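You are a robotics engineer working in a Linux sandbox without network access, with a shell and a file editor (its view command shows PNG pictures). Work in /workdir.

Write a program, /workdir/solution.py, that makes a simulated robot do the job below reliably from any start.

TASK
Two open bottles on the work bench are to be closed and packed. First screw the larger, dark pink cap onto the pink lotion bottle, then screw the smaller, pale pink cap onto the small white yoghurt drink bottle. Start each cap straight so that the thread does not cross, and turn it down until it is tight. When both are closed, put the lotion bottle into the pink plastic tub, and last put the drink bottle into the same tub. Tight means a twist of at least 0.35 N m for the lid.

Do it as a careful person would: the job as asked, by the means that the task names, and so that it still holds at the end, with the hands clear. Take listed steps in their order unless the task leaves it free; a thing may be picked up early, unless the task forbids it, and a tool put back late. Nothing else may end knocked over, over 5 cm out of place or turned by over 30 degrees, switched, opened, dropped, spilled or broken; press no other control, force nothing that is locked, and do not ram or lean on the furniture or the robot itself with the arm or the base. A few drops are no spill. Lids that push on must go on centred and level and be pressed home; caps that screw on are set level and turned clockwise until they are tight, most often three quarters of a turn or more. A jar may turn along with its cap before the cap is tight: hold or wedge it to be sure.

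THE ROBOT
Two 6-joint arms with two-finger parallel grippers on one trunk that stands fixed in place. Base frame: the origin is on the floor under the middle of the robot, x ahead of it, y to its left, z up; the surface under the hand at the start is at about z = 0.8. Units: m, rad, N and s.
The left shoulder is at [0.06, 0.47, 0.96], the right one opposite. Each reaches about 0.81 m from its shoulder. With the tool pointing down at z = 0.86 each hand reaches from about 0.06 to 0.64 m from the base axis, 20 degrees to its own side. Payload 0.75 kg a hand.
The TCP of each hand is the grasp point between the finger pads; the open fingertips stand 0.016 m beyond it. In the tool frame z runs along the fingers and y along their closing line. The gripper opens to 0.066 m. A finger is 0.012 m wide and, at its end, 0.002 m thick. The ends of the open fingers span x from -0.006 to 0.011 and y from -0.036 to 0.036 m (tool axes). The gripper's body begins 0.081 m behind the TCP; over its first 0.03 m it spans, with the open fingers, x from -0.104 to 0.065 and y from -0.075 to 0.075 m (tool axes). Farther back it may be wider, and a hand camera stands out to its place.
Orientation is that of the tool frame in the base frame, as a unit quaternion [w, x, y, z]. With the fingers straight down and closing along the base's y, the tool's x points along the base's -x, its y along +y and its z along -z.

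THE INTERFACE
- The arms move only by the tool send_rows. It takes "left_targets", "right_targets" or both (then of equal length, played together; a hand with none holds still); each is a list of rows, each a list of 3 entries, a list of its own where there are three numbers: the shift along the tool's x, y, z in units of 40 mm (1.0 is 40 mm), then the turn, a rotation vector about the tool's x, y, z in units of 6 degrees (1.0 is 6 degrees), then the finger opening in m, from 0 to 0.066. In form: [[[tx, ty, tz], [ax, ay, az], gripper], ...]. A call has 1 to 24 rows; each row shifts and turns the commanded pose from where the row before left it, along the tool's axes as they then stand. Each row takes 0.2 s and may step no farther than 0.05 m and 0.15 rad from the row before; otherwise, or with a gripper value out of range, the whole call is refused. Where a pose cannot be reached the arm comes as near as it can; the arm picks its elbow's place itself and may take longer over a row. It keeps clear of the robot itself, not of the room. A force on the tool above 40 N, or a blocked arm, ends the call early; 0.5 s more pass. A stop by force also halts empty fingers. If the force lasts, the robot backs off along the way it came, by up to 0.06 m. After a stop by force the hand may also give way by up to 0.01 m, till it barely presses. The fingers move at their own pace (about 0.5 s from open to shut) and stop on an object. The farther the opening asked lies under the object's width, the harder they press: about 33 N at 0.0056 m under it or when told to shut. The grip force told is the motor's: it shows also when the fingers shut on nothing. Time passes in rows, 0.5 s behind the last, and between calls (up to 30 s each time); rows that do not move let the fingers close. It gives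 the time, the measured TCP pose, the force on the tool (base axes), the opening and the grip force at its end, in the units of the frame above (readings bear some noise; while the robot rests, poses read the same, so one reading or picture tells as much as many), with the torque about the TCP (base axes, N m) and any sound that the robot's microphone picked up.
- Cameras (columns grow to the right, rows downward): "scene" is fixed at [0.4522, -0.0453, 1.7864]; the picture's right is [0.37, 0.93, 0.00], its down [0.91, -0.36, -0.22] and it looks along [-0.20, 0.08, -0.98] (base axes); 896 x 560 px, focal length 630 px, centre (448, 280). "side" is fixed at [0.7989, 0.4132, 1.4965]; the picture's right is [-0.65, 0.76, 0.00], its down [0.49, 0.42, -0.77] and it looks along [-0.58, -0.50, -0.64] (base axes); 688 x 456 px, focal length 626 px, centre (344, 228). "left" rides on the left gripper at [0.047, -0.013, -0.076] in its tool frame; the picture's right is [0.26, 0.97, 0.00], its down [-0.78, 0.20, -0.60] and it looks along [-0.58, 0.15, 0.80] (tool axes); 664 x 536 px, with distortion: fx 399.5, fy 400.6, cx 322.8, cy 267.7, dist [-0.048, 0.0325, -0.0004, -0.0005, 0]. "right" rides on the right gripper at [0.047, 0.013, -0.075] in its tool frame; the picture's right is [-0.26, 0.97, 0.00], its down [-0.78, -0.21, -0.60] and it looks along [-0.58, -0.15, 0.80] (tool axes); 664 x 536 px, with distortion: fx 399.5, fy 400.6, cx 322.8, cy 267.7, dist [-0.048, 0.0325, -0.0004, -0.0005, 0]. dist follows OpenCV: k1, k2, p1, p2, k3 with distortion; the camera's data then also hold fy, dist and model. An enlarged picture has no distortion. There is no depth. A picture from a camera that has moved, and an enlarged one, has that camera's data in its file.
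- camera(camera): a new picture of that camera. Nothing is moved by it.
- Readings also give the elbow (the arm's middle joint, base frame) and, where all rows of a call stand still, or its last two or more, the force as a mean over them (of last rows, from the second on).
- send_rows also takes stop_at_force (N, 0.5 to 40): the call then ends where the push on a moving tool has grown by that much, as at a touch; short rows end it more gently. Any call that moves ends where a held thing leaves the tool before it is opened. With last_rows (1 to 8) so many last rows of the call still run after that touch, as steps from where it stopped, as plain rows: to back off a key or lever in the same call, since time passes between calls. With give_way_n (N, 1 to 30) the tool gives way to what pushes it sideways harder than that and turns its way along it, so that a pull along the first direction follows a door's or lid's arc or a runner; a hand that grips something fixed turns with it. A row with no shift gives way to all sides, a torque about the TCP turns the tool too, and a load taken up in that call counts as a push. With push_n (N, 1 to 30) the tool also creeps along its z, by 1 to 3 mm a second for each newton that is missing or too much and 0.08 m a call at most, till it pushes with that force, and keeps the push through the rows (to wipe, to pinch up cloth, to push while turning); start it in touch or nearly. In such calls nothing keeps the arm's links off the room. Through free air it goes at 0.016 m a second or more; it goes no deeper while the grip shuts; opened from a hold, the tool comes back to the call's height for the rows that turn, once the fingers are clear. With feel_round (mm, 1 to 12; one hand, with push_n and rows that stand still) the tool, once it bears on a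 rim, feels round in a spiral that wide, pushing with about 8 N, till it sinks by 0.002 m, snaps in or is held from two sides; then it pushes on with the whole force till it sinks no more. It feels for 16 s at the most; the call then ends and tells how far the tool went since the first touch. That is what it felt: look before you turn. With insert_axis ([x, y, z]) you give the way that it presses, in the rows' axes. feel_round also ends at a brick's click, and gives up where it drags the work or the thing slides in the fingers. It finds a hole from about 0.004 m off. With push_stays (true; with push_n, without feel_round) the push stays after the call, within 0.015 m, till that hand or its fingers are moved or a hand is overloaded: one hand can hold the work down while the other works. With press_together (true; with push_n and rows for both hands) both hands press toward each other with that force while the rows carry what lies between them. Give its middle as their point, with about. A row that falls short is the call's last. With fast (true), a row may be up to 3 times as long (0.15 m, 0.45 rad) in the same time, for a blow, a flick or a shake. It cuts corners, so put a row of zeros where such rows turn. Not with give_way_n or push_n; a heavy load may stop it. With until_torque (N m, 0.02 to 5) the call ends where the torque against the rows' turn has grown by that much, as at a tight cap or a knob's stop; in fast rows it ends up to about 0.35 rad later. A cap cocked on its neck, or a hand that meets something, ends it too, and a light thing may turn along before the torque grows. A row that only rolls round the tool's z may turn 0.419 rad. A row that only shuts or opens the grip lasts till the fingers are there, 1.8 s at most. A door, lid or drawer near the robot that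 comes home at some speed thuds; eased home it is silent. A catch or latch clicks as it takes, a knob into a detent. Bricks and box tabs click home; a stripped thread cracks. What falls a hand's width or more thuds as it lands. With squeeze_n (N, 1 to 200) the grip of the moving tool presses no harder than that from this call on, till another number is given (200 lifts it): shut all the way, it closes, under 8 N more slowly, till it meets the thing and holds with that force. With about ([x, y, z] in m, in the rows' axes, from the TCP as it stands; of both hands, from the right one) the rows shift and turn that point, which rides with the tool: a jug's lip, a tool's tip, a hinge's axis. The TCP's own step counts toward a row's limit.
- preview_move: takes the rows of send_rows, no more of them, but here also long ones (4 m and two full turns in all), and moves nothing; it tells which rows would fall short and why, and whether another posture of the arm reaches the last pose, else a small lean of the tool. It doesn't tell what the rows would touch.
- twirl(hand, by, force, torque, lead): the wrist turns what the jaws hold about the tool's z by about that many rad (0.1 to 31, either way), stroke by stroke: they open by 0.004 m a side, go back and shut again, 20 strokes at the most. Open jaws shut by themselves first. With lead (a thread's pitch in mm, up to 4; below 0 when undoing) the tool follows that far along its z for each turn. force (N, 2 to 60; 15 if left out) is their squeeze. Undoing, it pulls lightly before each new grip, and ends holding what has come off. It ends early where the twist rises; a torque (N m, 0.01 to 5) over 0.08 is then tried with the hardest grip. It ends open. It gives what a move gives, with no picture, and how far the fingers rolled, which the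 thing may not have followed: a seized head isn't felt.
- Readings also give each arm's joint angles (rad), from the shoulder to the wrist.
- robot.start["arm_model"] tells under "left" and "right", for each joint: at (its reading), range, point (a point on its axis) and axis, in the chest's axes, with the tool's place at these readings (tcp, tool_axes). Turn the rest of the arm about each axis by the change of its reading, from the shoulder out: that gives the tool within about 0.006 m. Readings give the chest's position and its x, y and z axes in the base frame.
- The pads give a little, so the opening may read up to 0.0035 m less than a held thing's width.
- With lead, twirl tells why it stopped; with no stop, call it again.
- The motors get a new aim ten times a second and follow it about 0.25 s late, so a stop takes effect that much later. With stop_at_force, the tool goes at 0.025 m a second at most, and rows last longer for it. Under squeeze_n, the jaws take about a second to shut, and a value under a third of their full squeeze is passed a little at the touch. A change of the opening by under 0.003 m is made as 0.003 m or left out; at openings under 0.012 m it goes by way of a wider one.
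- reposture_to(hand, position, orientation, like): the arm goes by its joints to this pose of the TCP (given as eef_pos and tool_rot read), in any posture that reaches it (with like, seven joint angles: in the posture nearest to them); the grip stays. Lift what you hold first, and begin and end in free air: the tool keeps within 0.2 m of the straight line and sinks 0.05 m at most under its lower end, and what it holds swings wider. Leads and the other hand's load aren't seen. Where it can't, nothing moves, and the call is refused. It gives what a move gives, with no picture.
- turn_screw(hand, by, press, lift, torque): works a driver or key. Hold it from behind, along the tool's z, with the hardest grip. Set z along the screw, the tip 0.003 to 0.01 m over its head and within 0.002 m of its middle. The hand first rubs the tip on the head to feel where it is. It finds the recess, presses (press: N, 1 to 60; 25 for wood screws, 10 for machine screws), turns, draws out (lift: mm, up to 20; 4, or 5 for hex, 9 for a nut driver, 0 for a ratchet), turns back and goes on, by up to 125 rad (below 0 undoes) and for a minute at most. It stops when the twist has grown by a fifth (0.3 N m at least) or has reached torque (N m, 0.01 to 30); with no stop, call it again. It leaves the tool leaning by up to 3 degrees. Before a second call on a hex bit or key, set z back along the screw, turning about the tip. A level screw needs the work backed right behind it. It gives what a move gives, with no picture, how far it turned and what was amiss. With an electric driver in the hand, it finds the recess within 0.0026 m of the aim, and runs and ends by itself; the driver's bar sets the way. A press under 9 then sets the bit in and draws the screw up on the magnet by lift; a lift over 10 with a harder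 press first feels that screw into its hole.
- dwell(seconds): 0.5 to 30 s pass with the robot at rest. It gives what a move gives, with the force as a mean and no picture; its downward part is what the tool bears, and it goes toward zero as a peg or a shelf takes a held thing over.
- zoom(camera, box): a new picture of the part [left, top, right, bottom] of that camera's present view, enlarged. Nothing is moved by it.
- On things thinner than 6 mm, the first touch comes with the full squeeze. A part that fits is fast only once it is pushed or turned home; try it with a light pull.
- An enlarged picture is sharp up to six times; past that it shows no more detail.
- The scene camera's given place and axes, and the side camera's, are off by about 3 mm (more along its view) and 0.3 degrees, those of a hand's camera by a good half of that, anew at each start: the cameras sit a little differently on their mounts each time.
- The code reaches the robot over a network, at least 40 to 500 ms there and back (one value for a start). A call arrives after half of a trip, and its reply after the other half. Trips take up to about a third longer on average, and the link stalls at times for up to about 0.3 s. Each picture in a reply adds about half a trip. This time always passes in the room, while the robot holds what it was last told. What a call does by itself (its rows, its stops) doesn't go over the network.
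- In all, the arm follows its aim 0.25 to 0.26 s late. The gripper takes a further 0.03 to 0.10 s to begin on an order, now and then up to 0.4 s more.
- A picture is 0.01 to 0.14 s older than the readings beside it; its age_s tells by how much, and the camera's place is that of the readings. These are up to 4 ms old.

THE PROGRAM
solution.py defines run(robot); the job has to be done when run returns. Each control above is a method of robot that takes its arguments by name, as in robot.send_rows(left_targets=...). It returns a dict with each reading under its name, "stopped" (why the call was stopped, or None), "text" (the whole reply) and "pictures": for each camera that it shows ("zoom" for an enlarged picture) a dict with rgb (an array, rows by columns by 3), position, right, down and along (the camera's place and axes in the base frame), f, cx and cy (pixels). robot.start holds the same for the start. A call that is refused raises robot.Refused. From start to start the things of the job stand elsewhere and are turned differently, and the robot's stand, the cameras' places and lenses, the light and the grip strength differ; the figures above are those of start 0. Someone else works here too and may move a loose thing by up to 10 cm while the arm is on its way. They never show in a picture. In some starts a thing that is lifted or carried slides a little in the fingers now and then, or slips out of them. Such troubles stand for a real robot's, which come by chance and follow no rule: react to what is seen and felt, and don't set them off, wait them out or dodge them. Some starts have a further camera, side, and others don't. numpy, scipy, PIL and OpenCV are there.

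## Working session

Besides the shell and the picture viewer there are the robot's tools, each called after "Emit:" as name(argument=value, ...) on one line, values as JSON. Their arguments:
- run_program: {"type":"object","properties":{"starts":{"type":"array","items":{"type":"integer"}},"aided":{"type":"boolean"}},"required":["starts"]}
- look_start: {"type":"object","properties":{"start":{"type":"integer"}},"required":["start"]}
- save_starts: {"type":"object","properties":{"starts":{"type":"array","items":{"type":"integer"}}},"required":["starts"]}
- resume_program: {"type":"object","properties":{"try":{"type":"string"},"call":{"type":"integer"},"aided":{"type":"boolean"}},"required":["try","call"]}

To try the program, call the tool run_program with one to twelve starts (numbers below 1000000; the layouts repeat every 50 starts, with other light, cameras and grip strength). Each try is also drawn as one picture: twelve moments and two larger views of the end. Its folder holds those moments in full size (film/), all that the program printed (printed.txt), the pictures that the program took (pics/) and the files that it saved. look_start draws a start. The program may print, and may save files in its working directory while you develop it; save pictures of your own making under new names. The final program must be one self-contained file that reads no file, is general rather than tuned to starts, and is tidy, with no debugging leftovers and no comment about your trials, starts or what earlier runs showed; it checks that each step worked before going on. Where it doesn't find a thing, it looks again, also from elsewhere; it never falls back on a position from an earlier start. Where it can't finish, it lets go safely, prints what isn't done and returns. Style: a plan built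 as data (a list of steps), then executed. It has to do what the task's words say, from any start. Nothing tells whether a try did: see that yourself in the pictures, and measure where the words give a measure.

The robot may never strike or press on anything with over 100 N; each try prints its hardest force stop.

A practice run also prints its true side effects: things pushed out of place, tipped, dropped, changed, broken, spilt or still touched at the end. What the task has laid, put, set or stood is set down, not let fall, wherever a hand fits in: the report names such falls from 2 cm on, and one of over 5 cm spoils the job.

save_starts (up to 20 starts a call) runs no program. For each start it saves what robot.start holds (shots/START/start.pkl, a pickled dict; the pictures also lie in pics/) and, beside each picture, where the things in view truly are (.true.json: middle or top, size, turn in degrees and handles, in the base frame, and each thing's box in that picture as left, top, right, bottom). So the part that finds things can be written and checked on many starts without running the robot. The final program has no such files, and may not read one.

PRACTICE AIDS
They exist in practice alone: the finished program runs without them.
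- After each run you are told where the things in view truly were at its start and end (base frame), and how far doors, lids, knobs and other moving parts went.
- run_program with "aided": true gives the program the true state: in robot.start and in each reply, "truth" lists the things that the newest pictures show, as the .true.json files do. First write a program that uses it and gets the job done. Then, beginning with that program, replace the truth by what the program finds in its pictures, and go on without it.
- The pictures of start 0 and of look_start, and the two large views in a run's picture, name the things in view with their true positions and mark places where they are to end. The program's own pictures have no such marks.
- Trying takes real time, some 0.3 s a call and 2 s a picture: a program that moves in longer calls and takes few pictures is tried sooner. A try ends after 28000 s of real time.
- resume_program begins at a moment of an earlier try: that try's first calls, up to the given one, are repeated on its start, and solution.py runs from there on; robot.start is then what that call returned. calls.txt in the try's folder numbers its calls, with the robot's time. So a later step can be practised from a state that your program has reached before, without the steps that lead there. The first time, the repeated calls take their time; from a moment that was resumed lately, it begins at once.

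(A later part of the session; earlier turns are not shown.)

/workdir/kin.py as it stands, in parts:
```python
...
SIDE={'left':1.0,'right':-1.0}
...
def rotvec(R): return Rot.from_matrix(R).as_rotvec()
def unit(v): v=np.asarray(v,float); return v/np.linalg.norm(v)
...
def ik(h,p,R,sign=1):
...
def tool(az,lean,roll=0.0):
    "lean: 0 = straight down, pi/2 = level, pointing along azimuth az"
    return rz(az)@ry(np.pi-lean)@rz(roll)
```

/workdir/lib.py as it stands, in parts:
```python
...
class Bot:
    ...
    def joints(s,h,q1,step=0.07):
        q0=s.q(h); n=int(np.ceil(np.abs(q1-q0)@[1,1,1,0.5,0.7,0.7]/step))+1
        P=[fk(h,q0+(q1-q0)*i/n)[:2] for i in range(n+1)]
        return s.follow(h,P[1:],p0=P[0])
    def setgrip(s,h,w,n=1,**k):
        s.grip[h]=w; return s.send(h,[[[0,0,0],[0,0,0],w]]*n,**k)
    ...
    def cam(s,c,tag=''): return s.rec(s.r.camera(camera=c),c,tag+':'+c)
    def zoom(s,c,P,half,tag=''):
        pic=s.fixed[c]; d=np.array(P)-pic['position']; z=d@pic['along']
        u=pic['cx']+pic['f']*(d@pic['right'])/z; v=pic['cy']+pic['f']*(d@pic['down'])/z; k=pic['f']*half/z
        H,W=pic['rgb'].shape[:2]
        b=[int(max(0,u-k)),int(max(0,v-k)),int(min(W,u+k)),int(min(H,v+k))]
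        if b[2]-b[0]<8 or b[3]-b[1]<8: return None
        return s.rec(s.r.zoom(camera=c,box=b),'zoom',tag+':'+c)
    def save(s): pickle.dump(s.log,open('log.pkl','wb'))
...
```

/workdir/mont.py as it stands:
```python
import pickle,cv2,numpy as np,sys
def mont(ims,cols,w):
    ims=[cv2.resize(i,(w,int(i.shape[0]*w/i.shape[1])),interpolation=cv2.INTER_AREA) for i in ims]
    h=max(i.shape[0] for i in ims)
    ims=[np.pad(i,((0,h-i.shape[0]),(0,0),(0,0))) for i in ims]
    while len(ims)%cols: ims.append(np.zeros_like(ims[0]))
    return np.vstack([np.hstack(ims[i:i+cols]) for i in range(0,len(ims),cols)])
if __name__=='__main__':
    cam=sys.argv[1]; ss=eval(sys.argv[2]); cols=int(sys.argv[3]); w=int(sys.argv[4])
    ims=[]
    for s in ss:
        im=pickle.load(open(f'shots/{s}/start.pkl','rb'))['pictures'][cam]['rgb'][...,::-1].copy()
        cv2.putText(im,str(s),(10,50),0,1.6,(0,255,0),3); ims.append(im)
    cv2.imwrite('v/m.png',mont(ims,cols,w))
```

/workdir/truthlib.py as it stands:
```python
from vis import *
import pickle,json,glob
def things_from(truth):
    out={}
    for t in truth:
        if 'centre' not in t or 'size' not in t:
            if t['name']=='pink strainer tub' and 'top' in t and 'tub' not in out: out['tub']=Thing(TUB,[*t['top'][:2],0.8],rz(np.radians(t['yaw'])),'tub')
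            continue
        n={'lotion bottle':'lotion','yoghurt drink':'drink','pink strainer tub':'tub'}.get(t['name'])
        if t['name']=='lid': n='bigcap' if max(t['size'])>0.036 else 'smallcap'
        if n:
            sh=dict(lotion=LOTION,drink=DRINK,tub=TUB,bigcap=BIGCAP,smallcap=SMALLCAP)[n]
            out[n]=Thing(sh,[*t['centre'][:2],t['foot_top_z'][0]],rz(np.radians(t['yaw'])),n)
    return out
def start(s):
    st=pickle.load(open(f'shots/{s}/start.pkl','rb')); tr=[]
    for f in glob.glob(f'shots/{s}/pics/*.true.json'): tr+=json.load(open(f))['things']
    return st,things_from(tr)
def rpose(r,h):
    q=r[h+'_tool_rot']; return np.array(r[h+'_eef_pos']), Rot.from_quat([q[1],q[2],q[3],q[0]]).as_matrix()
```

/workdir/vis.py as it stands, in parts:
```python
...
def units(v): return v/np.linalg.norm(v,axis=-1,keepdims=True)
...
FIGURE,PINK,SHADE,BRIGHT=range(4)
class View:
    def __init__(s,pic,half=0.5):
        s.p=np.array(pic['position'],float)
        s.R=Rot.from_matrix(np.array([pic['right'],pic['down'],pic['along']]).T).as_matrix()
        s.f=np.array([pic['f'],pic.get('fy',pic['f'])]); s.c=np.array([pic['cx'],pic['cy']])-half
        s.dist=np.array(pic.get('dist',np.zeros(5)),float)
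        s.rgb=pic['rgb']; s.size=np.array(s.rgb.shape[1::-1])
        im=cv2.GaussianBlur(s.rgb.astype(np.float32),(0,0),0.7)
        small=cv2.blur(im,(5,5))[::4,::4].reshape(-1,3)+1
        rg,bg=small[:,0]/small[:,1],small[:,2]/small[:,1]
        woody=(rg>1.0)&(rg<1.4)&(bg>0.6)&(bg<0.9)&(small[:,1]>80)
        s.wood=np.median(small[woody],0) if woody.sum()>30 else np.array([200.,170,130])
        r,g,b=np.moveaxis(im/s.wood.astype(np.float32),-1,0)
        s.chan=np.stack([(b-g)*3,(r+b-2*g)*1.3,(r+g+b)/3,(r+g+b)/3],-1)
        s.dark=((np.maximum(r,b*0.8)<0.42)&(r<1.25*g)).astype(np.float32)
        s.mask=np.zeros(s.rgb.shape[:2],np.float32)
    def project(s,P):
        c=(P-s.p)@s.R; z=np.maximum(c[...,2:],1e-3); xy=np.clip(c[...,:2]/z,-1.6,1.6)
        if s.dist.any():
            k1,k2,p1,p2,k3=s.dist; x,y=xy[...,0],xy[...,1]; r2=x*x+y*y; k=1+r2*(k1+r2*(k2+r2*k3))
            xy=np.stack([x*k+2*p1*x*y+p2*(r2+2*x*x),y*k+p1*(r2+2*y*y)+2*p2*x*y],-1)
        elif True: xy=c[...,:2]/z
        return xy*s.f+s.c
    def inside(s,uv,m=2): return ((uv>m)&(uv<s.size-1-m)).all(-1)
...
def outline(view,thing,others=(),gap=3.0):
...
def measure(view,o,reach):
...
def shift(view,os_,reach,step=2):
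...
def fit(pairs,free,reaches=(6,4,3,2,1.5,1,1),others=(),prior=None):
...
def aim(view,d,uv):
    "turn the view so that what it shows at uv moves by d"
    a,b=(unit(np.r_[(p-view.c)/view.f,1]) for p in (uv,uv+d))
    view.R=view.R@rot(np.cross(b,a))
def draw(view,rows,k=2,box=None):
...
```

View /workdir/v/m.png

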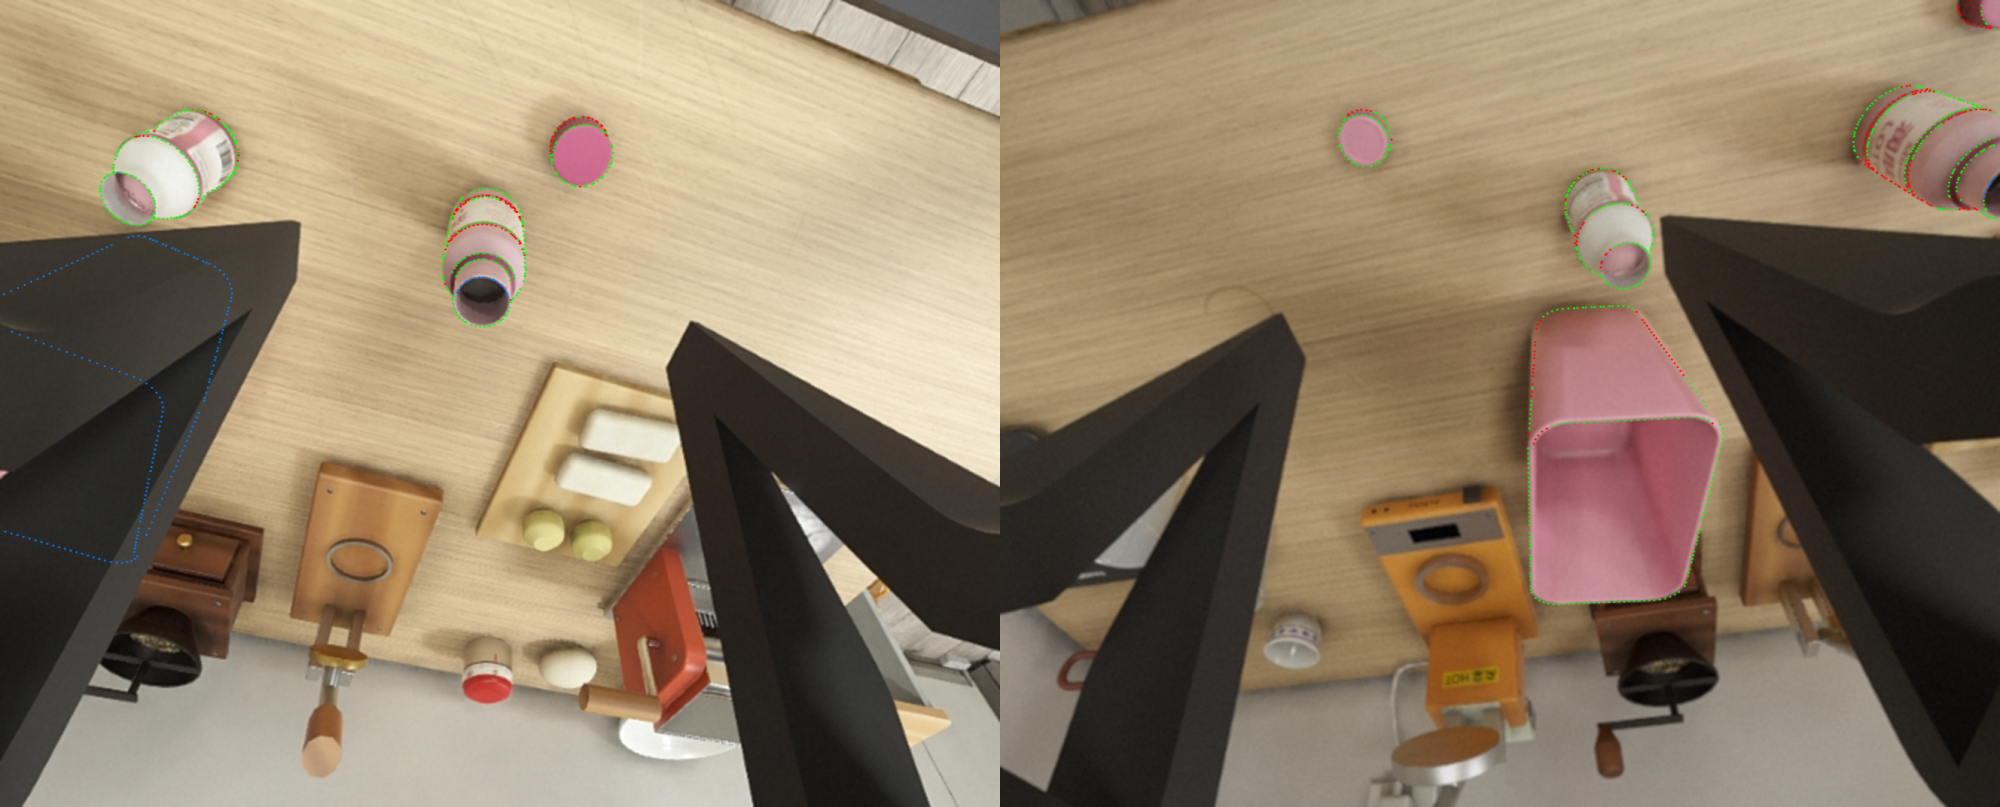

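```bash
cd /workdir; rm -f v/m.png; cat > t2.py <<'E'
from truthlib import *
from mont import mont
import sys
np.set_printoptions(precision=1,suppress=True,linewidth=200)
def jac(h,q,c):
    p,R=fk(h,q)[:2]; J=np.zeros((6,6))
    for i in range(6):
        p1,R1=fk(h,q+np.eye(6)[i]*1e-5)[:2]; w=rotvec(R1@R.T)/1e-5; J[:,i]=np.r_[(p1-p)/1e-5+np.cross(w,c-p),w]
    return J
if __name__=='__main__':
  out=[]; ims=[]
  for run in ('006_start41','006_start21','006_start29'):
    log=pickle.load(open(f'runs/{run}/log.pkl','rb')); th=things_from(log[0]['truth']); T=list(th.values())
    H={h:np.diag(1/np.array([.01,.01,.01,.05,.05,.1])**2) for h in SIDE}; G={h:np.zeros(6) for h in SIDE}
    for i,l in enumerate(log):
        h=l['tag'].split(':')[1]
        if h not in SIDE: continue
        v=View(l['pic']); p0,R0=v.p.copy(),v.R.copy(); q=np.array(l['read'][h+'_joint angles'])[[0,1,3,4,5,6]]
        J=jac(h,q,p0); dq=np.linalg.solve(H[h],G[h]); a,A=fk(h,q)[:2]; b,B=fk(h,q+dq)[:2]
        v.p=b+B@A.T@(p0-a); v.R=B@A.T@R0; p1,R1=v.p.copy(),v.R.copy()
        best=None
        for roll in ((0,-0.15,0.15) if not G[h].any() else (0,)):
            Q=rot(B[:,2]*roll); v.p=b+Q@(p1-b); v.R=Q@R1
            os_=[outline(v,t,T) for t in T]
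            if sum(len(o['uv']) for o in os_)<30: continue
            d,sc=shift(v,os_,70 if not G[h].any() else 30); aim(v,d,np.vstack([o['uv'] for o in os_]).mean(0))
            rows,cov=fit([(v,t) for t in T],{v:([.01]*3+[.05]*3,)},(12,8,8,6,4,3,2,1.5,1,1),T)
            g=sum(((o['s']>0.05)&(abs(o['d'])<1.2)).sum() for o in rows if o)/(1+sum(o['seen'].sum() for o in rows if o))
            if best is None or g>best[0]: best=(g,v.p,v.R,rows,cov)
        if best is None: continue
        g,v.p,v.R,rows,cov=best
        e=np.r_[v.p-p1,rotvec(v.R@R1.T)]; W=np.linalg.inv(4*cov+np.diag([.001]*3+[.005]*3)**2)
        if g>0.4: H[h]+=J.T@W@J; G[h]+=J.T@W@(e+J@dq)
        tcp=v.p+v.R@R1.T@(b-p1)
        if run[-2:]=='41' or len(sys.argv)>1: print(i,l['tag'],q,f'innov TCP {(tcp-b)*1000} rot {np.degrees(e[3:])} sd {np.degrees(np.sqrt(np.diag(cov))[3:])} good {g:.2f} dq {np.degrees(dq)}')
        out.append(dict(run=run,i=i,h=h,q=q,p=v.p,R=v.R,p0=p0,R0=R0,cov=cov,g=g,tag=l['tag']))
        if run[-2:]=='41' and i in (9,14,22,29,35,42): ims.append(draw(v,rows))
  pickle.dump(out,open('v/fits.pkl','wb'))
  cv2.imwrite('v/m.png',mont(ims,3,664))
E
python3 t2.py
```

```text
3 big:left [ 0.8 -0.   1.8 -0.   1.4 -0. ] innov TCP [-3.5 -5.  -3. ] rot [-2.6  0.  10.1] sd [0.1 0.1 0. ] good 0.78 dq [0. 0. 0. 0. 0. 0.]
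4 big:left [ 0.8  0.   2.  -0.   1.1 -0.8] innov TCP [-0.7 -0.3 -1.5] rot [-0.2 -0.4  0.1] sd [0.  0.1 0. ] good 0.82 dq [-0.  -0.4  1.   1.9 -2.1  9.7]
5 big:left [0.8 0.  2.  0.  1.1 0.8] innov TCP [ 1.2 -1.7  4.9] rot [1.1 1.  0.6] sd [0.3 0.4 0.1] good 0.88 dq [ 0.1 -0.5  1.2  1.8 -2.4  9.8]
6 big:left [ 0.8  0.   2.  -0.   1.1  0. ] innov TCP [-0.9  0.3 -1.9] rot [-0.4 -0.5  0.3] sd [0.1 0.1 0. ] good 0.81 dq [ 0.1 -0.5  1.   1.8 -2.1 10. ]
7 big:left [ 0.8  0.1  2.1  0.   1.  -0. ] innov TCP [1.  0.1 1.6] rot [0.6 0.6 0.1] sd [0.1 0.1 0. ] good 0.73 dq [ 0.1 -0.6  1.2  1.8 -2.4 10.1]
8 big:left [ 0.8  0.2  2.1  0.   0.9 -0. ] innov TCP [0.5 0.6 0.9] rot [0.5 0.5 0.2] sd [0.1 0.1 0. ] good 0.78 dq [ 0.1 -0.5  1.   1.8 -2.1 10.1]
9 big:left [0.8 0.2 2.1 0.  0.8 0. ] innov TCP [-0.   1.1  0.7] rot [0.1 0.2 0.1] sd [0.1 0.1 0. ] good 0.85 dq [ 0.  -0.4  0.9  1.8 -1.9 10. ]
10 lotion:left [ 0.8  0.5  1.  -0.   1.6  0. ] innov TCP [ 0.1  1.8 -1.2] rot [-0.1 -0.4 -0.2] sd [0. 0. 0.] good 0.70 dq [ 0.  -0.5  0.9  1.8 -1.9 10. ]
11 lotion:left [ 0.8  0.5  1.1  0.   1.6 -1.2] innov TCP [-1.2  1.5 -0.6] rot [-0.1 -0.3 -0.1] sd [0. 0. 0.] good 0.77 dq [-0.  -0.5  1.   1.8 -2.  10. ]
12 lotion:left [ 0.8  0.5  1.1  0.   1.6 -2.4] innov TCP [-1.4  1.9 -0.4] rot [-0.1 -0.2 -0.2] sd [0. 0. 0.] good 0.75 dq [-0.  -0.5  1.   1.8 -2.  10. ]
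13 lotion:left [0.8 0.5 1.1 0.  1.6 1.2] innov TCP [-0.2  2.  -1.3] rot [ 0.2 -0.4  0.2] sd [0.1 0.1 0.1] good 0.70 dq [-0.  -0.6  1.1  1.8 -2.  10. ]
14 lotion:left [ 0.8  0.5  1.2 -0.   1.4 -0. ] innov TCP [ 0.   1.4 -1.2] rot [-0.1 -0.4 -0.2] sd [0. 0. 0.] good 0.65 dq [-0.  -0.6  1.1  1.7 -2.1 10. ]
15 lotion:left [ 0.8  0.5  1.2 -0.   1.4 -0.8] innov TCP [-0.8  1.2 -0.7] rot [-0.2 -0.3 -0.1] sd [0. 0. 0.] good 0.77 dq [-0.  -0.6  1.2  1.7 -2.1 10. ]
16 tub:left [ 0.7  0.3  1.2  0.   1.1 -0. ] innov TCP [ 3.2  3.3 -2.5] rot [-0.5 -0.8 -1. ] sd [0.1 0.1 0.1] good 0.82 dq [-0.  -0.6  1.2  1.7 -2.2 10. ]
17 tub:left [ 0.7  0.5  1.  -0.   0.8  0. ] innov TCP [-4.4  3.3  4.1] rot [ 0.7 -1.   0.1] sd [1.1 1.8 1.3] good 0.98 dq [-0.  -0.6  1.2  1.7 -2.2  9.9]
18 tub:left [ 0.7  0.8  0.6  0.   1.  -0. ] innov TCP [-4.3  2.9  1.5] rot [ 0.9 -1.1  0.5] sd [0.9 1.  1.4] good 0.98 dq [-0.1 -0.6  1.2  1.7 -2.2  9.9]
19 level:left [ 1.   0.2  2.1  0.  -0.6 -0. ] innov TCP [-0.7 -0.1  2.1] rot [ 0.6 -0.6  0.8] sd [0.2 0.2 1. ] good 0.91 dq [-0.1 -0.6  1.2  1.7 -2.2  9.8]
20 level:left [ 0.8  0.   2.6 -0.  -0.9  0. ] innov TCP [0.2 0.1 3.8] rot [ 0.2 -0.2  0.8] sd [0.3 0.3 1.4] good 0.25 dq [-0.1 -0.7  1.2  1.7 -2.2  9.8]
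21 level:left [ 0.8  0.4  2.6 -0.  -1.2 -0. ] innov TCP [ 2.6  0.6 -0.5] rot [ 0.3 -0.9  0.5] sd [0.  0.1 0.1] good 0.59 dq [-0.1 -0.7  1.2  1.7 -2.2  9.8]
22 level:left [ 0.8  0.5  2.5  0.  -1.2  0. ] innov TCP [ 1.7  0.7 -0.4] rot [ 0.2 -0.8  0.6] sd [0.  0.1 0. ] good 0.67 dq [-0.2 -0.6  1.2  1.8 -2.2  9.6]
23 small:right [ 0.9  0.2  1.6 -0.   1.4  0. ] innov TCP [-1.  -1.5 -0.5] rot [ 0.7  3.2 -4.1] sd [0.1 0.1 0. ] good 0.71 dq [0. 0. 0. 0. 0. 0.]
24 small:right [0.9 0.2 1.7 0.  1.2 0.8] innov TCP [ 3.3 -2.5  1. ] rot [0.7 1.4 0.3] sd [0.2 0.2 0.1] good 0.70 dq [-1.3  0.4 -0.3  2.8  1.2  2.3]
25 small:right [ 0.9  0.2  1.7 -0.   1.2 -0.8] innov TCP [2.5 1.  3. ] rot [-0.1  1.4  0.4] sd [0.1 0.2 0. ] good 0.55 dq [-1.5  0.4 -0.4  3.   1.3  2. ]
26 small:right [ 0.9  0.2  1.7  0.   1.2 -0. ] innov TCP [ 0.9  0.2 -0.3] rot [ 0.   0.2 -0.1] sd [0.  0.1 0. ] good 0.66 dq [-1.7  0.5 -0.7  3.3  1.5  1.6]
27 small:right [0.9 0.3 1.8 0.  1.  0. ] innov TCP [ 0.3  0.4 -0.2] rot [ 0.3  0.1 -0. ] sd [0.  0.1 0. ] good 0.63 dq [-1.7  0.6 -0.7  3.3  1.6  1.6]
28 small:right [ 0.9  0.3  1.9 -0.   1.  -0. ] innov TCP [ 0.4  0.1 -0.3] rot [0.4 0.5 0.1] sd [0.  0.1 0. ] good 0.68 dq [-1.8  0.6 -0.7  3.4  1.5  1.5]
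29 small:right [ 0.9  0.4  1.9 -0.   0.9  0. ] innov TCP [ 0.   0.4 -0.3] rot [0.4 0.6 0.1] sd [0.1 0.1 0. ] good 0.66 dq [-1.8  0.6 -0.7  3.5  1.5  1.4]
30 drink:right [0.8 0.7 0.7 0.  1.7 0. ] innov TCP [-1.6  1.5  0.9] rot [ 0.  -0.5 -0.7] sd [0.1 0.1 0.1] good 0.73 dq [-1.9  0.6 -0.8  3.6  1.5  1.3]
31 drink:right [0.8 0.7 0.8 0.  1.7 1.2] innov TCP [-1.6 -1.3  1.4] rot [ 0.4 -0.3  0. ] sd [0.1 0.  0. ] good 0.72 dq [-1.8  0.6 -0.7  3.4  1.4  1.6]
32 drink:right [0.8 0.7 0.8 0.  1.7 2.4] innov TCP [-3.5 -1.4  0.2] rot [ 0.2 -0.2 -0.1] sd [0.1 0.1 0.1] good 0.74 dq [-1.8  0.5 -0.6  3.4  1.4  1.6]
33 drink:right [ 0.8  0.7  0.8 -0.   1.7 -1.2] innov TCP [-2.4  2.4  1.5] rot [-0.6 -0.7 -0.3] sd [0.1 0.1 0. ] good 0.51 dq [-1.7  0.5 -0.6  3.4  1.4  1.6]
34 drink:right [0.8 0.7 0.9 0.  1.5 0. ] innov TCP [-0.   0.4 -0.4] rot [ 0.1 -0.1 -0.5] sd [0.1 0.  0.1] good 0.68 dq [-1.6  0.4 -0.6  3.3  1.4  1.8]
35 drink:right [0.8 0.7 0.9 0.  1.5 0.8] innov TCP [-0.1 -0.7  0.1] rot [ 0.3 -0.   0.3] sd [0.1 0.1 0.1] good 0.68 dq [-1.6  0.4 -0.6  3.3  1.4  1.8]
36 tub:right [ 0.7  0.3  1.2 -0.   1.1  0. ] innov TCP [ 2.2  0.7 -2.6] rot [ 0.9  0.1 -0.1] sd [0.1 0.1 0.1] good 0.76 dq [-1.6  0.4 -0.5  3.3  1.4  1.8]
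37 tub:right [ 0.7  0.5  1.   0.   0.8 -0. ] innov TCP [-2.8 -2.4  2.2] rot [ 1.1 -0.5  0.4] sd [1.  1.3 1.2] good 0.98 dq [-1.6  0.4 -0.5  3.3  1.3  1.8]
38 tub:right [ 0.7  0.7  0.7 -0.   1.  -0. ] innov TCP [-0.7 -1.1  2.9] rot [ 0.8  0.4 -0. ] sd [1.  0.9 1.4] good 0.96 dq [-1.6  0.4 -0.5  3.3  1.3  1.9]
39 level:right [ 1.   0.3  2.  -0.  -0.6 -0. ] innov TCP [-1.5  3.5  4. ] rot [0.1 0.6 0.2] sd [0.3 0.2 1. ] good 0.94 dq [-1.6  0.4 -0.5  3.3  1.2  1.9]
40 level:right [ 0.8  0.1  2.4 -0.  -0.8  0. ] innov TCP [4.5 2.1 5.9] rot [1.2 2.6 0.8] sd [0.1 0.2 1.5] good 0.36 dq [-1.6  0.4 -0.5  3.3  1.3  1.9]
41 level:right [ 0.8  0.4  2.4  0.  -1.2 -0. ] innov TCP [3.7 4.  2.8] rot [0.5 0.5 1. ] sd [0.  0.1 0. ] good 0.33 dq [-1.6  0.4 -0.5  3.3  1.3  1.9]
42 level:right [ 0.8  0.5  2.3 -0.  -1.1  0. ] innov TCP [2.5 2.9 2.8] rot [0.3 0.1 1.6] sd [0.  0.1 0.1] good 0.35 dq [-1.6  0.4 -0.5  3.3  1.3  1.9]
```

View /workdir/v/m.png

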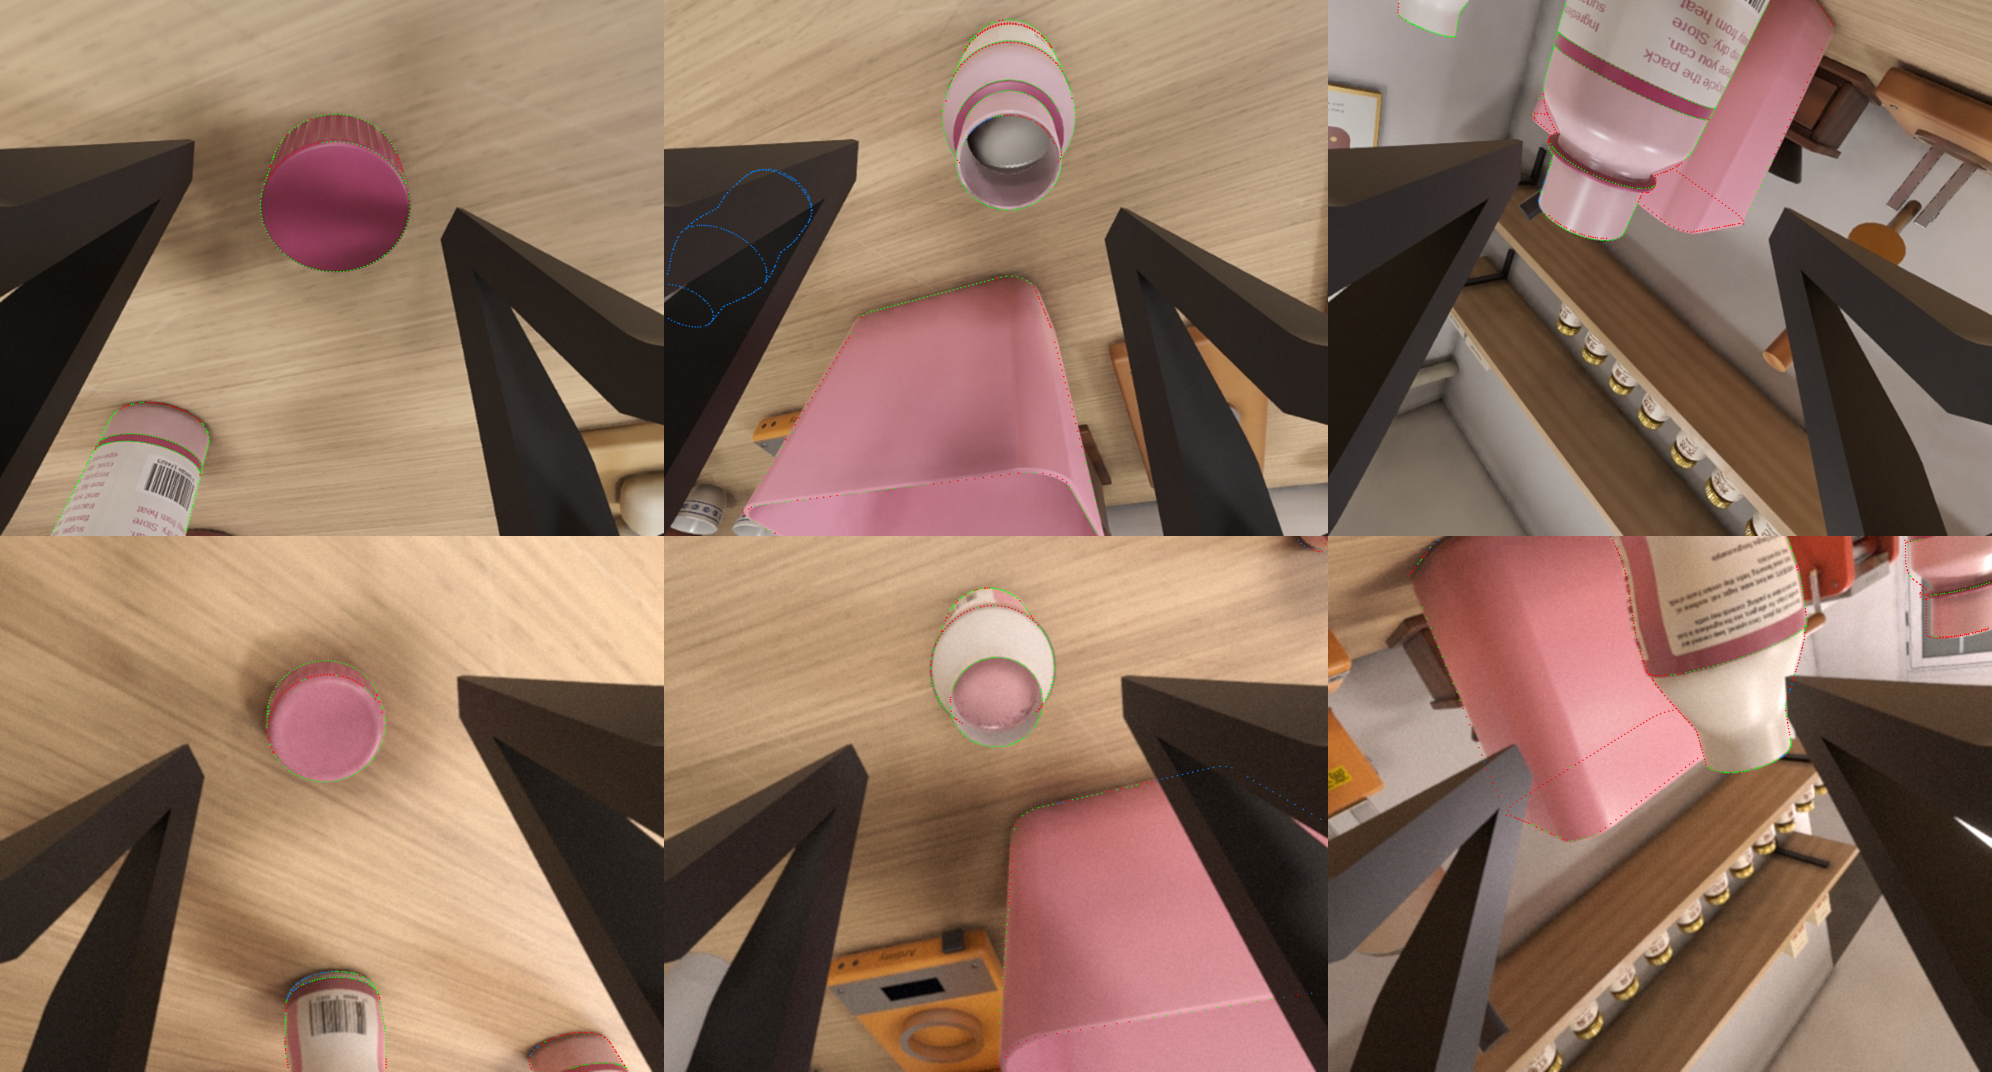

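```bash
cd /workdir; cat > solution.py <<'E'
import sys; sys.path.insert(0,'/workdir')
from lib import *
def run(robot):
    b=Bot(robot); b.fixed=robot.start['pictures']; T0=robot.start['truth']
    tub=np.array([t for t in T0 if 'top' in t and 'tub' in t['name']][0]['top'])
    for h in SIDE:
        s=SIDE[h]; b.joints(h,ik(h,np.array([0.33,0.33*s,0.95]),tool(-0.5*s,0,-0.8*s)))
        for w in (0.066,0.056,0.046,0.036,0.02,0.066):
            b.setgrip(h,w); b.cam(h,'w'); print(w,b.last[h+'_width'])
    for c in ('scene','side'): b.zoom(c,tub+[0,0,0.08],0.13,'tub')
    for l in b.log: l['truth']=T0
    b.save()
E
```

```text
(no output)
```

Emit:
run_program(starts=[12,14], aided=true)

```text
start 12: the program ran to its end; ended at 43 s after 30 calls; force stops 0; side effects: none; picture: runs/007_start12/film.png
truly, at the start (base frame, m): lotion bottle middle [0.303, 0.051, 0.858], turned -90.0 degrees; yoghurt drink middle [0.336, -0.051, 0.851], turned 41.0 degrees; pink strainer tub top [0.545, -0.007, 0.804], turned 140.0 degrees; lid middle [0.3, -0.15, 0.805], turned -90.0 degrees; lid middle [0.3, 0.23, 0.81], turned -90.0 degrees; pink strainer tub middle [0.545, -0.007, 0.876], turned 140.0 degrees
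truly, at the end (base frame, m): lotion bottle middle [0.303, 0.051, 0.858], turned -90.0 degrees; yoghurt drink middle [0.336, -0.051, 0.851], turned 41.0 degrees; pink strainer tub top [0.545, -0.007, 0.804], turned 140.0 degrees; lid middle [0.3, 0.23, 0.81], turned -90.0 degrees; stiff noodle dough bar middle [0.5, 0.36, 0.821], turned -86.0 degrees; lid middle [0.3, -0.15, 0.805], turned -90.0 degrees; takeaway cup middle [0.53, -0.44, 0.848], turned -90.0 degrees; stiff noodle dough bar middle [0.555, 0.36, 0.821], turned -91.0 degrees; pastry board middle [0.57, 0.355, 0.806], turned -90.0 degrees; sauce dish middle [0.32, -0.6, 0.812], turned -90.0 degrees; takeaway cup middle [0.62, -0.39, 0.848], turned -90.0 degrees; chilled bean paste portion middle [0.63, 0.33, 0.828], turned -90.0 degrees; chilled bean paste portion middle [0.63, 0.38, 0.828], turned -90.0 degrees; cup sealer power switch middle [0.627, -0.155, 0.817], turned to -10.0 degrees (shut -10.0, open 10.0); kitchen scale tare button middle [0.484, -0.655, 0.819], slid to -0.0 (shut 0.0, open 0.002); kitchen scale middle [0.57, -0.6, 0.809], turned -90.0 degrees
truly, parts that move: cake press lever turns from 0 (shut) to 44 (open) degrees: -0 at the start, -0 to -0 on the way, -0 at the end; noodle press crank turns from 0 (shut) to 360 (open) degrees: 0 at the start, 0 to 0 on the way, 0 at the end; noodle press roller turns from 0 (shut) to 360 (open) degrees: -0 at the start, -0 to -0 on the way, -0 at the end; cup sealer power switch turns from -10 (shut) to 10 (open) degrees: -10 at the start, -10 to -10 on the way, -10 at the end; cup sealer lever turns from 0 (shut) to 44 (open) degrees: -0 at the start, -0 to -0 on the way, -0 at the end; clip drawer slides from 0 (shut) to 328 (open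) mm: 0 at the start, 0 to 0 on the way, 0 at the end; kitchen scale tare button slides from 0 (shut) to 2 (open) mm: -0 at the start, -0 to -0 on the way, -0 at the end
0.066 0.066
0.056 0.0559
0.046 0.0461
0.036 0.036
0.02 0.0201
0.066 0.066
0.066 0.066
0.056 0.0559
0.046 0.0461
0.036 0.036
0.02 0.0201
0.066 0.066

start 14: the program ran to its end; ended at 32 s after 31 calls; force stops 0; side effects: none; picture: runs/007_start14/film.png
truly, at the start (base frame, m): lotion bottle middle [0.454, 0.102, 0.858], turned -28.0 degrees; yoghurt drink middle [0.449, -0.186, 0.851], turned -114.0 degrees; pink strainer tub top [0.552, -0.041, 0.804], turned 7.0 degrees; lid middle [0.3, -0.2, 0.805], turned -90.0 degrees; lid middle [0.3, 0.18, 0.81], turned -90.0 degrees; pink strainer tub middle [0.552, -0.041, 0.876], turned 7.0 degrees; cup sealer lever middle [0.725, -0.25, 1.033], turned to -0.0 degrees (shut 0.0, open 44.0)
truly, at the end (base frame, m): lotion bottle middle [0.454, 0.102, 0.858], turned -28.0 degrees; yoghurt drink middle [0.449, -0.186, 0.851], turned -114.0 degrees; pink strainer tub top [0.552, -0.041, 0.804], turned 7.0 degrees; lid middle [0.3, -0.2, 0.805], turned -90.0 degrees; lid middle [0.3, 0.18, 0.81], turned -90.0 degrees; stiff noodle dough bar middle [0.5, 0.31, 0.821], turned -86.0 degrees; stiff noodle dough bar middle [0.555, 0.31, 0.821], turned -91.0 degrees; takeaway cup middle [0.53, -0.49, 0.848], turned -90.0 degrees; pastry board middle [0.57, 0.305, 0.806], turned -90.0 degrees; chilled bean paste portion middle [0.63, 0.33, 0.828], turned -90.0 degrees; takeaway cup middle [0.62, -0.44, 0.848], turned -90.0 degrees; chilled bean paste portion middle [0.63, 0.28, 0.828], turned -90.0 degrees; cup sealer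 power switch middle [0.627, -0.205, 0.817], turned to -10.0 degrees (shut -10.0, open 10.0); noodle press crank middle [0.67, 0.464, 0.915], turned to 0.0 degrees (shut 0.0, open 360.0); pink strainer tub middle [0.552, -0.041, 0.876], turned 7.0 degrees; noodle press middle [0.645, 0.5, 0.875], turned -90.0 degrees
truly, parts that move: cup sealer lever turns from 0 (shut) to 44 (open) degrees: -0 at the start, -0 to -0 on the way, -0 at the end; cake press lever turns from 0 (shut) to 44 (open) degrees: -0 at the start, -0 to -0 on the way, -0 at the end; noodle press crank turns from 0 (shut) to 360 (open) degrees: 0 at the start, 0 to 0 on the way, 0 at the end; cup sealer power switch turns from -10 (shut) to 10 (open) degrees: -10 at the start, -10 to -10 on the way, -10 at the end
0.066 0.0661
0.056 0.056
0.046 0.0461
0.036 0.036
0.02 0.02
0.066 0.0659
0.066 0.0661
0.056 0.056
0.046 0.0461
0.036 0.036
0.02 0.02
0.066 0.0661
```

```bash
cd /workdir; rm -f v/m.png; cat > t3.py <<'E'
from truthlib import *
from mont import mont
from scipy.spatial import ConvexHull
np.set_printoptions(precision=2,suppress=True,linewidth=200)
# nominal mount
M={}
for h in SIDE:
    P,Rs=[],[]
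    for s in range(50):
        st=pickle.load(open(f'shots/{s}/start.pkl','rb')); c=st['pictures'][h]; p,R=rpose(st,h)
        P.append(R.T@(c['position']-p)); Rs.append(R.T@np.array([c['right'],c['down'],c['along']]).T)
    M[h]=(np.mean(P,0),Rot.from_matrix(Rs).mean().as_matrix()); print(h,M[h][0]*1000,np.std(P,0)*1000,np.round(rotvec(M[h][1]),5).tolist())
def verts(a,side,w):
    zt,xa,xb,yi,yo=a[:5]; b=a[5:13].reshape(4,2)
    V=np.array([[xa,yi,zt],[xa,yo,zt],[xb,yi,zt],[xb,yo,zt]]+[[x,y,-22] for x,y in b])/1000
    V[:,1]=side*(V[:,1]+w/2); return V
EDG={(0,1),(2,3),(0,2),(1,3),(0,4),(1,5),(2,6),(3,7)}
def pts(v,a,w):
    out=[]
    for side in (1,-1):
        V=verts(a,side,w); c=(V-v.p)@v.R; xy=c[:,:2]/c[:,2:]; hv=ConvexHull(xy).vertices
        for i,j in zip(hv,np.roll(hv,-1)):
            if (min(i,j),max(i,j)) not in EDG: continue
            L=np.linalg.norm(xy[i]-xy[j])*400
            if L<8: continue
            t=np.linspace(3/L,1-3/L,int(np.clip(L/4,2,25)))
            n=unit(np.cross(V[i]-v.p,V[j]-v.p)); n*=np.sign(n@(V[i]-V.mean(0)))
            out+=[(side,i,j,tt,*n) for tt in t]
    return np.array(out)
def X_(a,w,o):
    V={s:verts(a,s,w) for s in (1,-1)}
    return np.array([V[s][int(i)]*(1-t)+V[s][int(j)]*t for s,i,j,t in o[:,:4]])
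data=[]; cams={}
for s in range(50):
    st=pickle.load(open(f'shots/{s}/start.pkl','rb'))
    for h in SIDE: data.append(((s,h),st['pictures'][h],0.066))
for s in (12,14):
    for l in pickle.load(open(f'runs/007_start{s}/log.pkl','rb'))[:12]:
        h=l['tag'][2:]; data.append(((s,h),l['pic'],l['read'][h+'_width']))
keys=sorted({d[0] for d in data}); cam={k:[M[k[1]][0].copy(),M[k[1]][1].copy()] for k in keys}
a=np.array([16,7,-3,0,1.5, 15,3,15,17,-16,3,-16,17.]); a0=a.copy()
for it,reach in enumerate((14,10,6,4,2,1.5,1,1)):
    n=13+6*len(keys); H=np.zeros((n,n)); g=np.zeros(n); res=[]; ims=[]
    for k,pic,w in data:
        v=View(pic); v.p,v.R=cam[k]; v.dark[:]=0
        o=pts(v,a,w); X=X_(a,w,o); uv=v.project(X); keep=v.inside(uv,6); o,X,uv=o[keep],X[keep],uv[keep]; N=o[:,4:]
        T=np.cross(N,units(X-v.p)); t=units(v.project(X+1e-4*T)-uv); nn=t[:,::-1]*[1,-1]; sc=((v.project(X+1e-5*N)-uv)*nn).sum(1)/1e-5
        oo=dict(uv=uv,n=nn*np.sign(sc)[:,None],K=np.tile([BRIGHT,1,0],(len(uv),1))); sc=abs(sc)
        d,s_,seen=measure(v,oo,reach); oo.update(d=d,s=s_,seen=seen)
        J=np.zeros((len(d),19))
        for i in range(13): J[:,i]=sc*((X_(a+np.eye(13)[i],w,o)-X)*N).sum(1)
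        J[:,13:]=-sc[:,None]*np.c_[N,np.cross(X-v.p,N)]
        wt=np.clip(s_/0.3,0,1)**2/(1+(d/reach)**2)**2/(0.5*reach+0.3)**2
        idx=np.r_[np.arange(13),13+6*keys.index(k)+np.arange(6)]
        H[np.ix_(idx,idx)]+=J.T@(J*wt[:,None]); g[idx]+=J.T@(wt*d); res.append(d[s_>0.3])
        if k==(12,'left') and len(ims)<6 or k==(3,'right'): ims.append(draw(v,[oo],1))
    H[:13,:13]+=np.eye(13)/4; g[:13]+=(a0-a)/4*0.05
    for j,k in enumerate(keys):
        W=1/np.array([.001]*3+[.002]*3)**2; i=13+6*j; H[i:i+6,i:i+6]+=np.diag(W); g[i:i+6]+=W*np.r_[M[k[1]][0]-cam[k][0],rotvec(M[k[1]][1]@cam[k][1].T)]
    x=np.linalg.solve(H,g); a=a+x[:13]
    for j,k in enumerate(keys): i=13+6*j; cam[k]=[cam[k][0]+x[i:i+3],rot(x[i+3:i+6])@cam[k][1]]
    print(a,np.median(abs(np.concatenate(res))))
D=np.array([np.r_[(cam[k][0]-M[k[1]][0])*1000,np.degrees(rotvec(cam[k][1]@M[k[1]][1].T))] for k in keys]); print(D[::2].mean(0),D[1::2].mean(0),D.std(0),abs(D).max(0))
cv2.imwrite('v/m.png',mont(ims[:6],3,664))
E
time python3 t3.py
```

```text
left [ 47.17 -12.51 -75.42] [0.32 0.32 0.16] [-0.54426, -0.41837, 1.26435]
right [ 47.07  12.53 -76.01] [0.48 0.51 0.17] [-0.44844, -0.58298, 1.75921]
[ 15.53   8.24  -1.44  -0.11   2.72  15.     3.    16.    18.4  -15.14   3.66 -16.    17.  ] 5.515645620501541
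[ 15.43   8.61  -1.29  -0.18   1.77  15.     3.    15.98  18.6  -14.67   3.51 -16.    17.  ] 0.36624823482823976
[ 15.55   8.63  -1.35  -0.13   1.56  15.     3.    15.97  18.65 -14.69   3.52 -16.    17.  ] 0.22876722826791798
[ 15.52   8.37  -1.34  -0.14   2.48  15.     3.    16.03  18.45 -14.75   3.55 -16.    17.  ] 0.15689949792875144
[ 15.69   8.5   -1.42  -0.09   1.86  15.     3.    16.06  18.34 -14.73   3.55 -16.    17.  ] 0.11216708502551723
[ 15.74   8.55  -1.44  -0.07   1.65  15.     3.    16.08  18.28 -14.71   3.54 -16.    17.  ] 0.0837919775431943
[ 15.67   8.41  -1.41  -0.09   2.19  15.     3.    16.09  18.25 -14.74   3.55 -16.    17.  ] 0.07990402967858459
[ 15.73   8.5   -1.44  -0.07   1.83  15.     3.    16.1   18.22 -14.72   3.54 -16.    17.  ] 0.07241272723432803
[-0.12 -0.28 -0.23  0.02 -0.01 -0.06] [ 0.12 -0.1   0.23  0.    0.01  0.04] [1.19 1.05 1.57 0.06 0.05 0.09] [3.76 2.6  3.52 0.24 0.17 0.28]
real	0m16.573s
user	0m16.293s
sys	0m0.425s
```

```bash
cd /workdir; python3 - <<'E'
from truthlib import *
np.set_printoptions(precision=2,suppress=True,linewidth=200)
for run in ('006_start41','006_start29'):
  log=pickle.load(open(f'runs/{run}/log.pkl','rb'))
  for l in log[3::3]:
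    h=l['tag'].split(':')[1]
    if h not in SIDE: continue
    c=l['pic']; p,R=rpose(l['read'],h); q=np.array(l['read'][h+'_joint angles'])[[0,1,3,4,5,6]]; p2,R2=fk(h,q)[:2]
    Rc=Rot.from_matrix(np.array([c['right'],c['down'],c['along']]).T).as_matrix()
    M=rot([-0.54426, -0.41837, 1.26435] if h=='left' else [-0.44844, -0.58298, 1.75921])
    print(l['tag'],R.T@(c['position']-p)*1000, np.degrees(rotvec(R.T@Rc@M.T)), (p2-p)*1000, np.degrees(rotvec(R2@R.T)), l['read'][h+'_force'])
E
cat runs/006_start21/calls.txt | sed -n 48,62p; python3 - <<'E'
import pickle
log=pickle.load(open('/workdir/runs/006_start21/log.pkl','rb'))
for l in log[14:23]: print(l['tag'],l['read']['time_s'],l['read']['left_eef_pos'],l['read']['left_joint angles'])
E
```

```text
big:left [ 46.71 -12.41 -75.19] [-0.02 -0.13 -0.06] [-0.31 -0.17 -0.22] [-0.01 -0.02 -0.01] [-0.4, -1.5, 5.8]
big:left [ 47.   -12.1  -75.49] [-0.1  -0.18 -0.01] [ 0.03  0.21 -0.26] [-0.02 -0.08  0.  ] [1.5, -0.9, -0.6]
big:left [ 46.7  -12.55 -75.42] [-0.05 -0.09 -0.03] [ 0.04 -0.12  0.36] [ 0.01 -0.04 -0.06] [0.2, 0.2, 4.5]
lotion:left [ 47.43 -12.78 -75.55] [-0.05  0.11 -0.09] [ 0.22  0.47 -0.31] [ 0.01 -0.04  0.04] [2.4, -3.5, -3.5]
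lotion:left [ 46.71 -12.03 -75.32] [-0.12  0.06 -0.02] [ 0.1  -0.08 -0.06] [ 0.14 -0.03 -0.01] [-12.5, 14.2, -4.6]
tub:left [ 46.8  -12.43 -75.29] [ 0.01 -0.08 -0.01] [ 0.36  0.17 -0.86] [ 0.02  0.06 -0.05] [-9.0, 7.7, -0.8]
level:left [ 47.07 -12.3  -74.93] [ 0.   -0.1   0.05] [ 0.03 -0.31 -0.39] [ 0.07  0.03 -0.02] [-5.9, 5.4, 4.5]
small:right [ 46.97  12.6  -75.2 ] [ 0.14 -0.1   0.18] [-0.35 -0.25 -0.06] [-0.    0.13 -0.1 ] [1.1, 2.0, 6.3]
small:right [ 47.18  12.51 -75.61] [ 0.1  -0.03 -0.09] [-0.05 -0.4  -0.01] [ 0.01 -0.    0.02] [0.8, 2.1, 6.1]
drink:right [ 47.03  12.61 -75.11] [ 0.07 -0.03 -0.07] [ 0.35 -0.67  0.1 ] [-0.   -0.01 -0.  ] [3.3, 4.5, 5.9]
drink:right [ 46.47  12.55 -76.05] [ 0.04  0.09 -0.07] [ 0.39 -0.34 -0.08] [-0.07 -0.02  0.03] [6.2, 6.4, 0.1]
tub:right [ 46.44  12.75 -76.45] [ 0.07 -0.02 -0.12] [-0.18 -0.38  0.02] [-0.1   0.09  0.07] [6.5, 6.5, -2.3]
level:right [ 46.75  12.83 -74.93] [ 0.09 -0.07 -0.09] [ 0.52 -0.5  -0.47] [-0.08 -0.03 -0.15] [1.3, 3.3, -3.6]
level:right [ 46.61  12.92 -75.04] [ 0.17 -0.04  0.05] [ 0.34 -0.09 -0.64] [-0.1   0.06 -0.07] [-5.6, -6.7, 6.3]
big:left [ 47.43 -12.62 -75.23] [0.13 0.03 0.  ] [ 0.11 -0.17 -0.14] [-0.02 -0.01 -0.06] [2.1, -2.5, 7.5]
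big:left [ 47.47 -12.31 -75.48] [ 0.01  0.01 -0.02] [-0.36  0.35 -0.38] [ 0.13  0.05 -0.04] [-4.4, 5.9, -6.0]
big:left [ 47.48 -12.32 -75.38] [0.05 0.05 0.05] [-0.23 -0.23 -0.13] [ 0.05  0.07 -0.11] [0.4, 0.1, 4.5]
lotion:left [ 46.86 -12.83 -75.56] [-0.02 -0.12  0.03] [ 0.29  0.39 -0.37] [ 0.09  0.05 -0.07] [-3.3, 5.2, -5.1]
lotion:left [ 47.72 -12.5  -75.21] [ 0.07 -0.1   0.09] [0.09 0.26 0.21] [ 0.    0.02 -0.15] [0.0, 1.1, 2.9]
level:left [ 46.75 -12.07 -75.83] [-0.1  -0.32 -0.01] [ 0.06 -0.19 -0.19] [ 0.01 -0.08 -0.06] [7.3, -12.5, -4.0]
level:left [ 47.06 -12.68 -75.54] [ 0.02 -0.02 -0.05] [-0.06 -0.32 -0.31] [ 0.07 -0.02  0.02] [-6.0, 5.5, 9.0]
small:right [ 47.83  12.62 -76.  ] [-0.06  0.04  0.03] [-0.17 -0.2  -0.4 ] [-0.06  0.05  0.06] [-5.2, -4.9, -1.9]
small:right [ 48.15  12.   -75.92] [-0.08  0.16 -0.06] [-0.31 -0.05 -0.32] [-0.08  0.11  0.14] [4.0, 3.5, 6.2]
drink:right [ 47.37  11.63 -76.18] [-0.02  0.08  0.  ] [-0.24 -0.04 -0.16] [0.   0.05 0.05] [7.6, 9.7, 6.2]
drink:right [ 48.03  12.15 -75.9 ] [-0.13  0.04 -0.01] [-0.16 -0.47 -0.68] [-0.07  0.12  0.13] [16.2, 21.1, 3.9]
tub:right [ 46.13  12.42 -75.63] [-0.01 -0.    0.04] [-0.64  0.56 -0.29] [-0.12  0.08  0.08] [-17.4, -12.7, -6.9]
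level:right [ 47.    11.91 -76.07] [-0.01  0.1  -0.  ] [ 0.11 -0.02 -0.39] [-0.13  0.    0.  ] [2.1, 3.5, 8.1]
48 86.7 s send_rows
49 87.6 s send_rows
50 87.8 s camera
51 89.0 s send_rows
52 94.2 s send_rows
53 95.1 s send_rows
54 95.3 s camera
55 98.8 s send_rows
56 99.7 s send_rows
57 99.9 s camera
58 101.7 s send_rows
59 107.2 s send_rows
60 112.1 s send_rows
61 113.0 s send_rows
62 113.2 s camera
lotion:left 83.8 [0.4182, 0.0611, 0.9488] [0.852, 0.73, 0.0, 0.826, 0.0, 1.59, -0.003]
lotion:left 87.6 [0.4168, 0.0612, 0.948] [0.853, 0.73, 0.0, 0.829, 0.002, 1.592, -0.808]
tub:left 95.1 [0.5016, 0.0724, 1.0713] [0.733, 0.531, 0.0, 0.846, 0.002, 1.26, -0.005]
tub:left 99.7 [0.5778, 0.0069, 1.088] [0.73, 0.791, 0.0, 0.485, -0.002, 0.998, 0.005]
level:left 113.0 [0.3505, -0.0502, 1.0193] [1.061, 0.342, 0.0, 1.868, -0.002, -0.52, 0.0]
level:left 135.7 [0.3651, 0.1215, 0.9806] [0.853, 0.119, 0.0, 2.421, 0.007, -0.852, 0.0]
level:left 138.4 [0.3644, 0.1222, 0.8974] [0.848, 0.419, 0.0, 2.426, -0.007, -1.145, -0.005]
level:left 140.8 [0.3865, 0.099, 0.8855] [0.85, 0.51, 0.0, 2.3, 0.0, -1.119, 0.003]
small:right 163.7 [0.3309, 0.4472, 1.2066] [0.058, -0.4, 0.0, 1.503, 0.035, 1.702, -0.028]
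```

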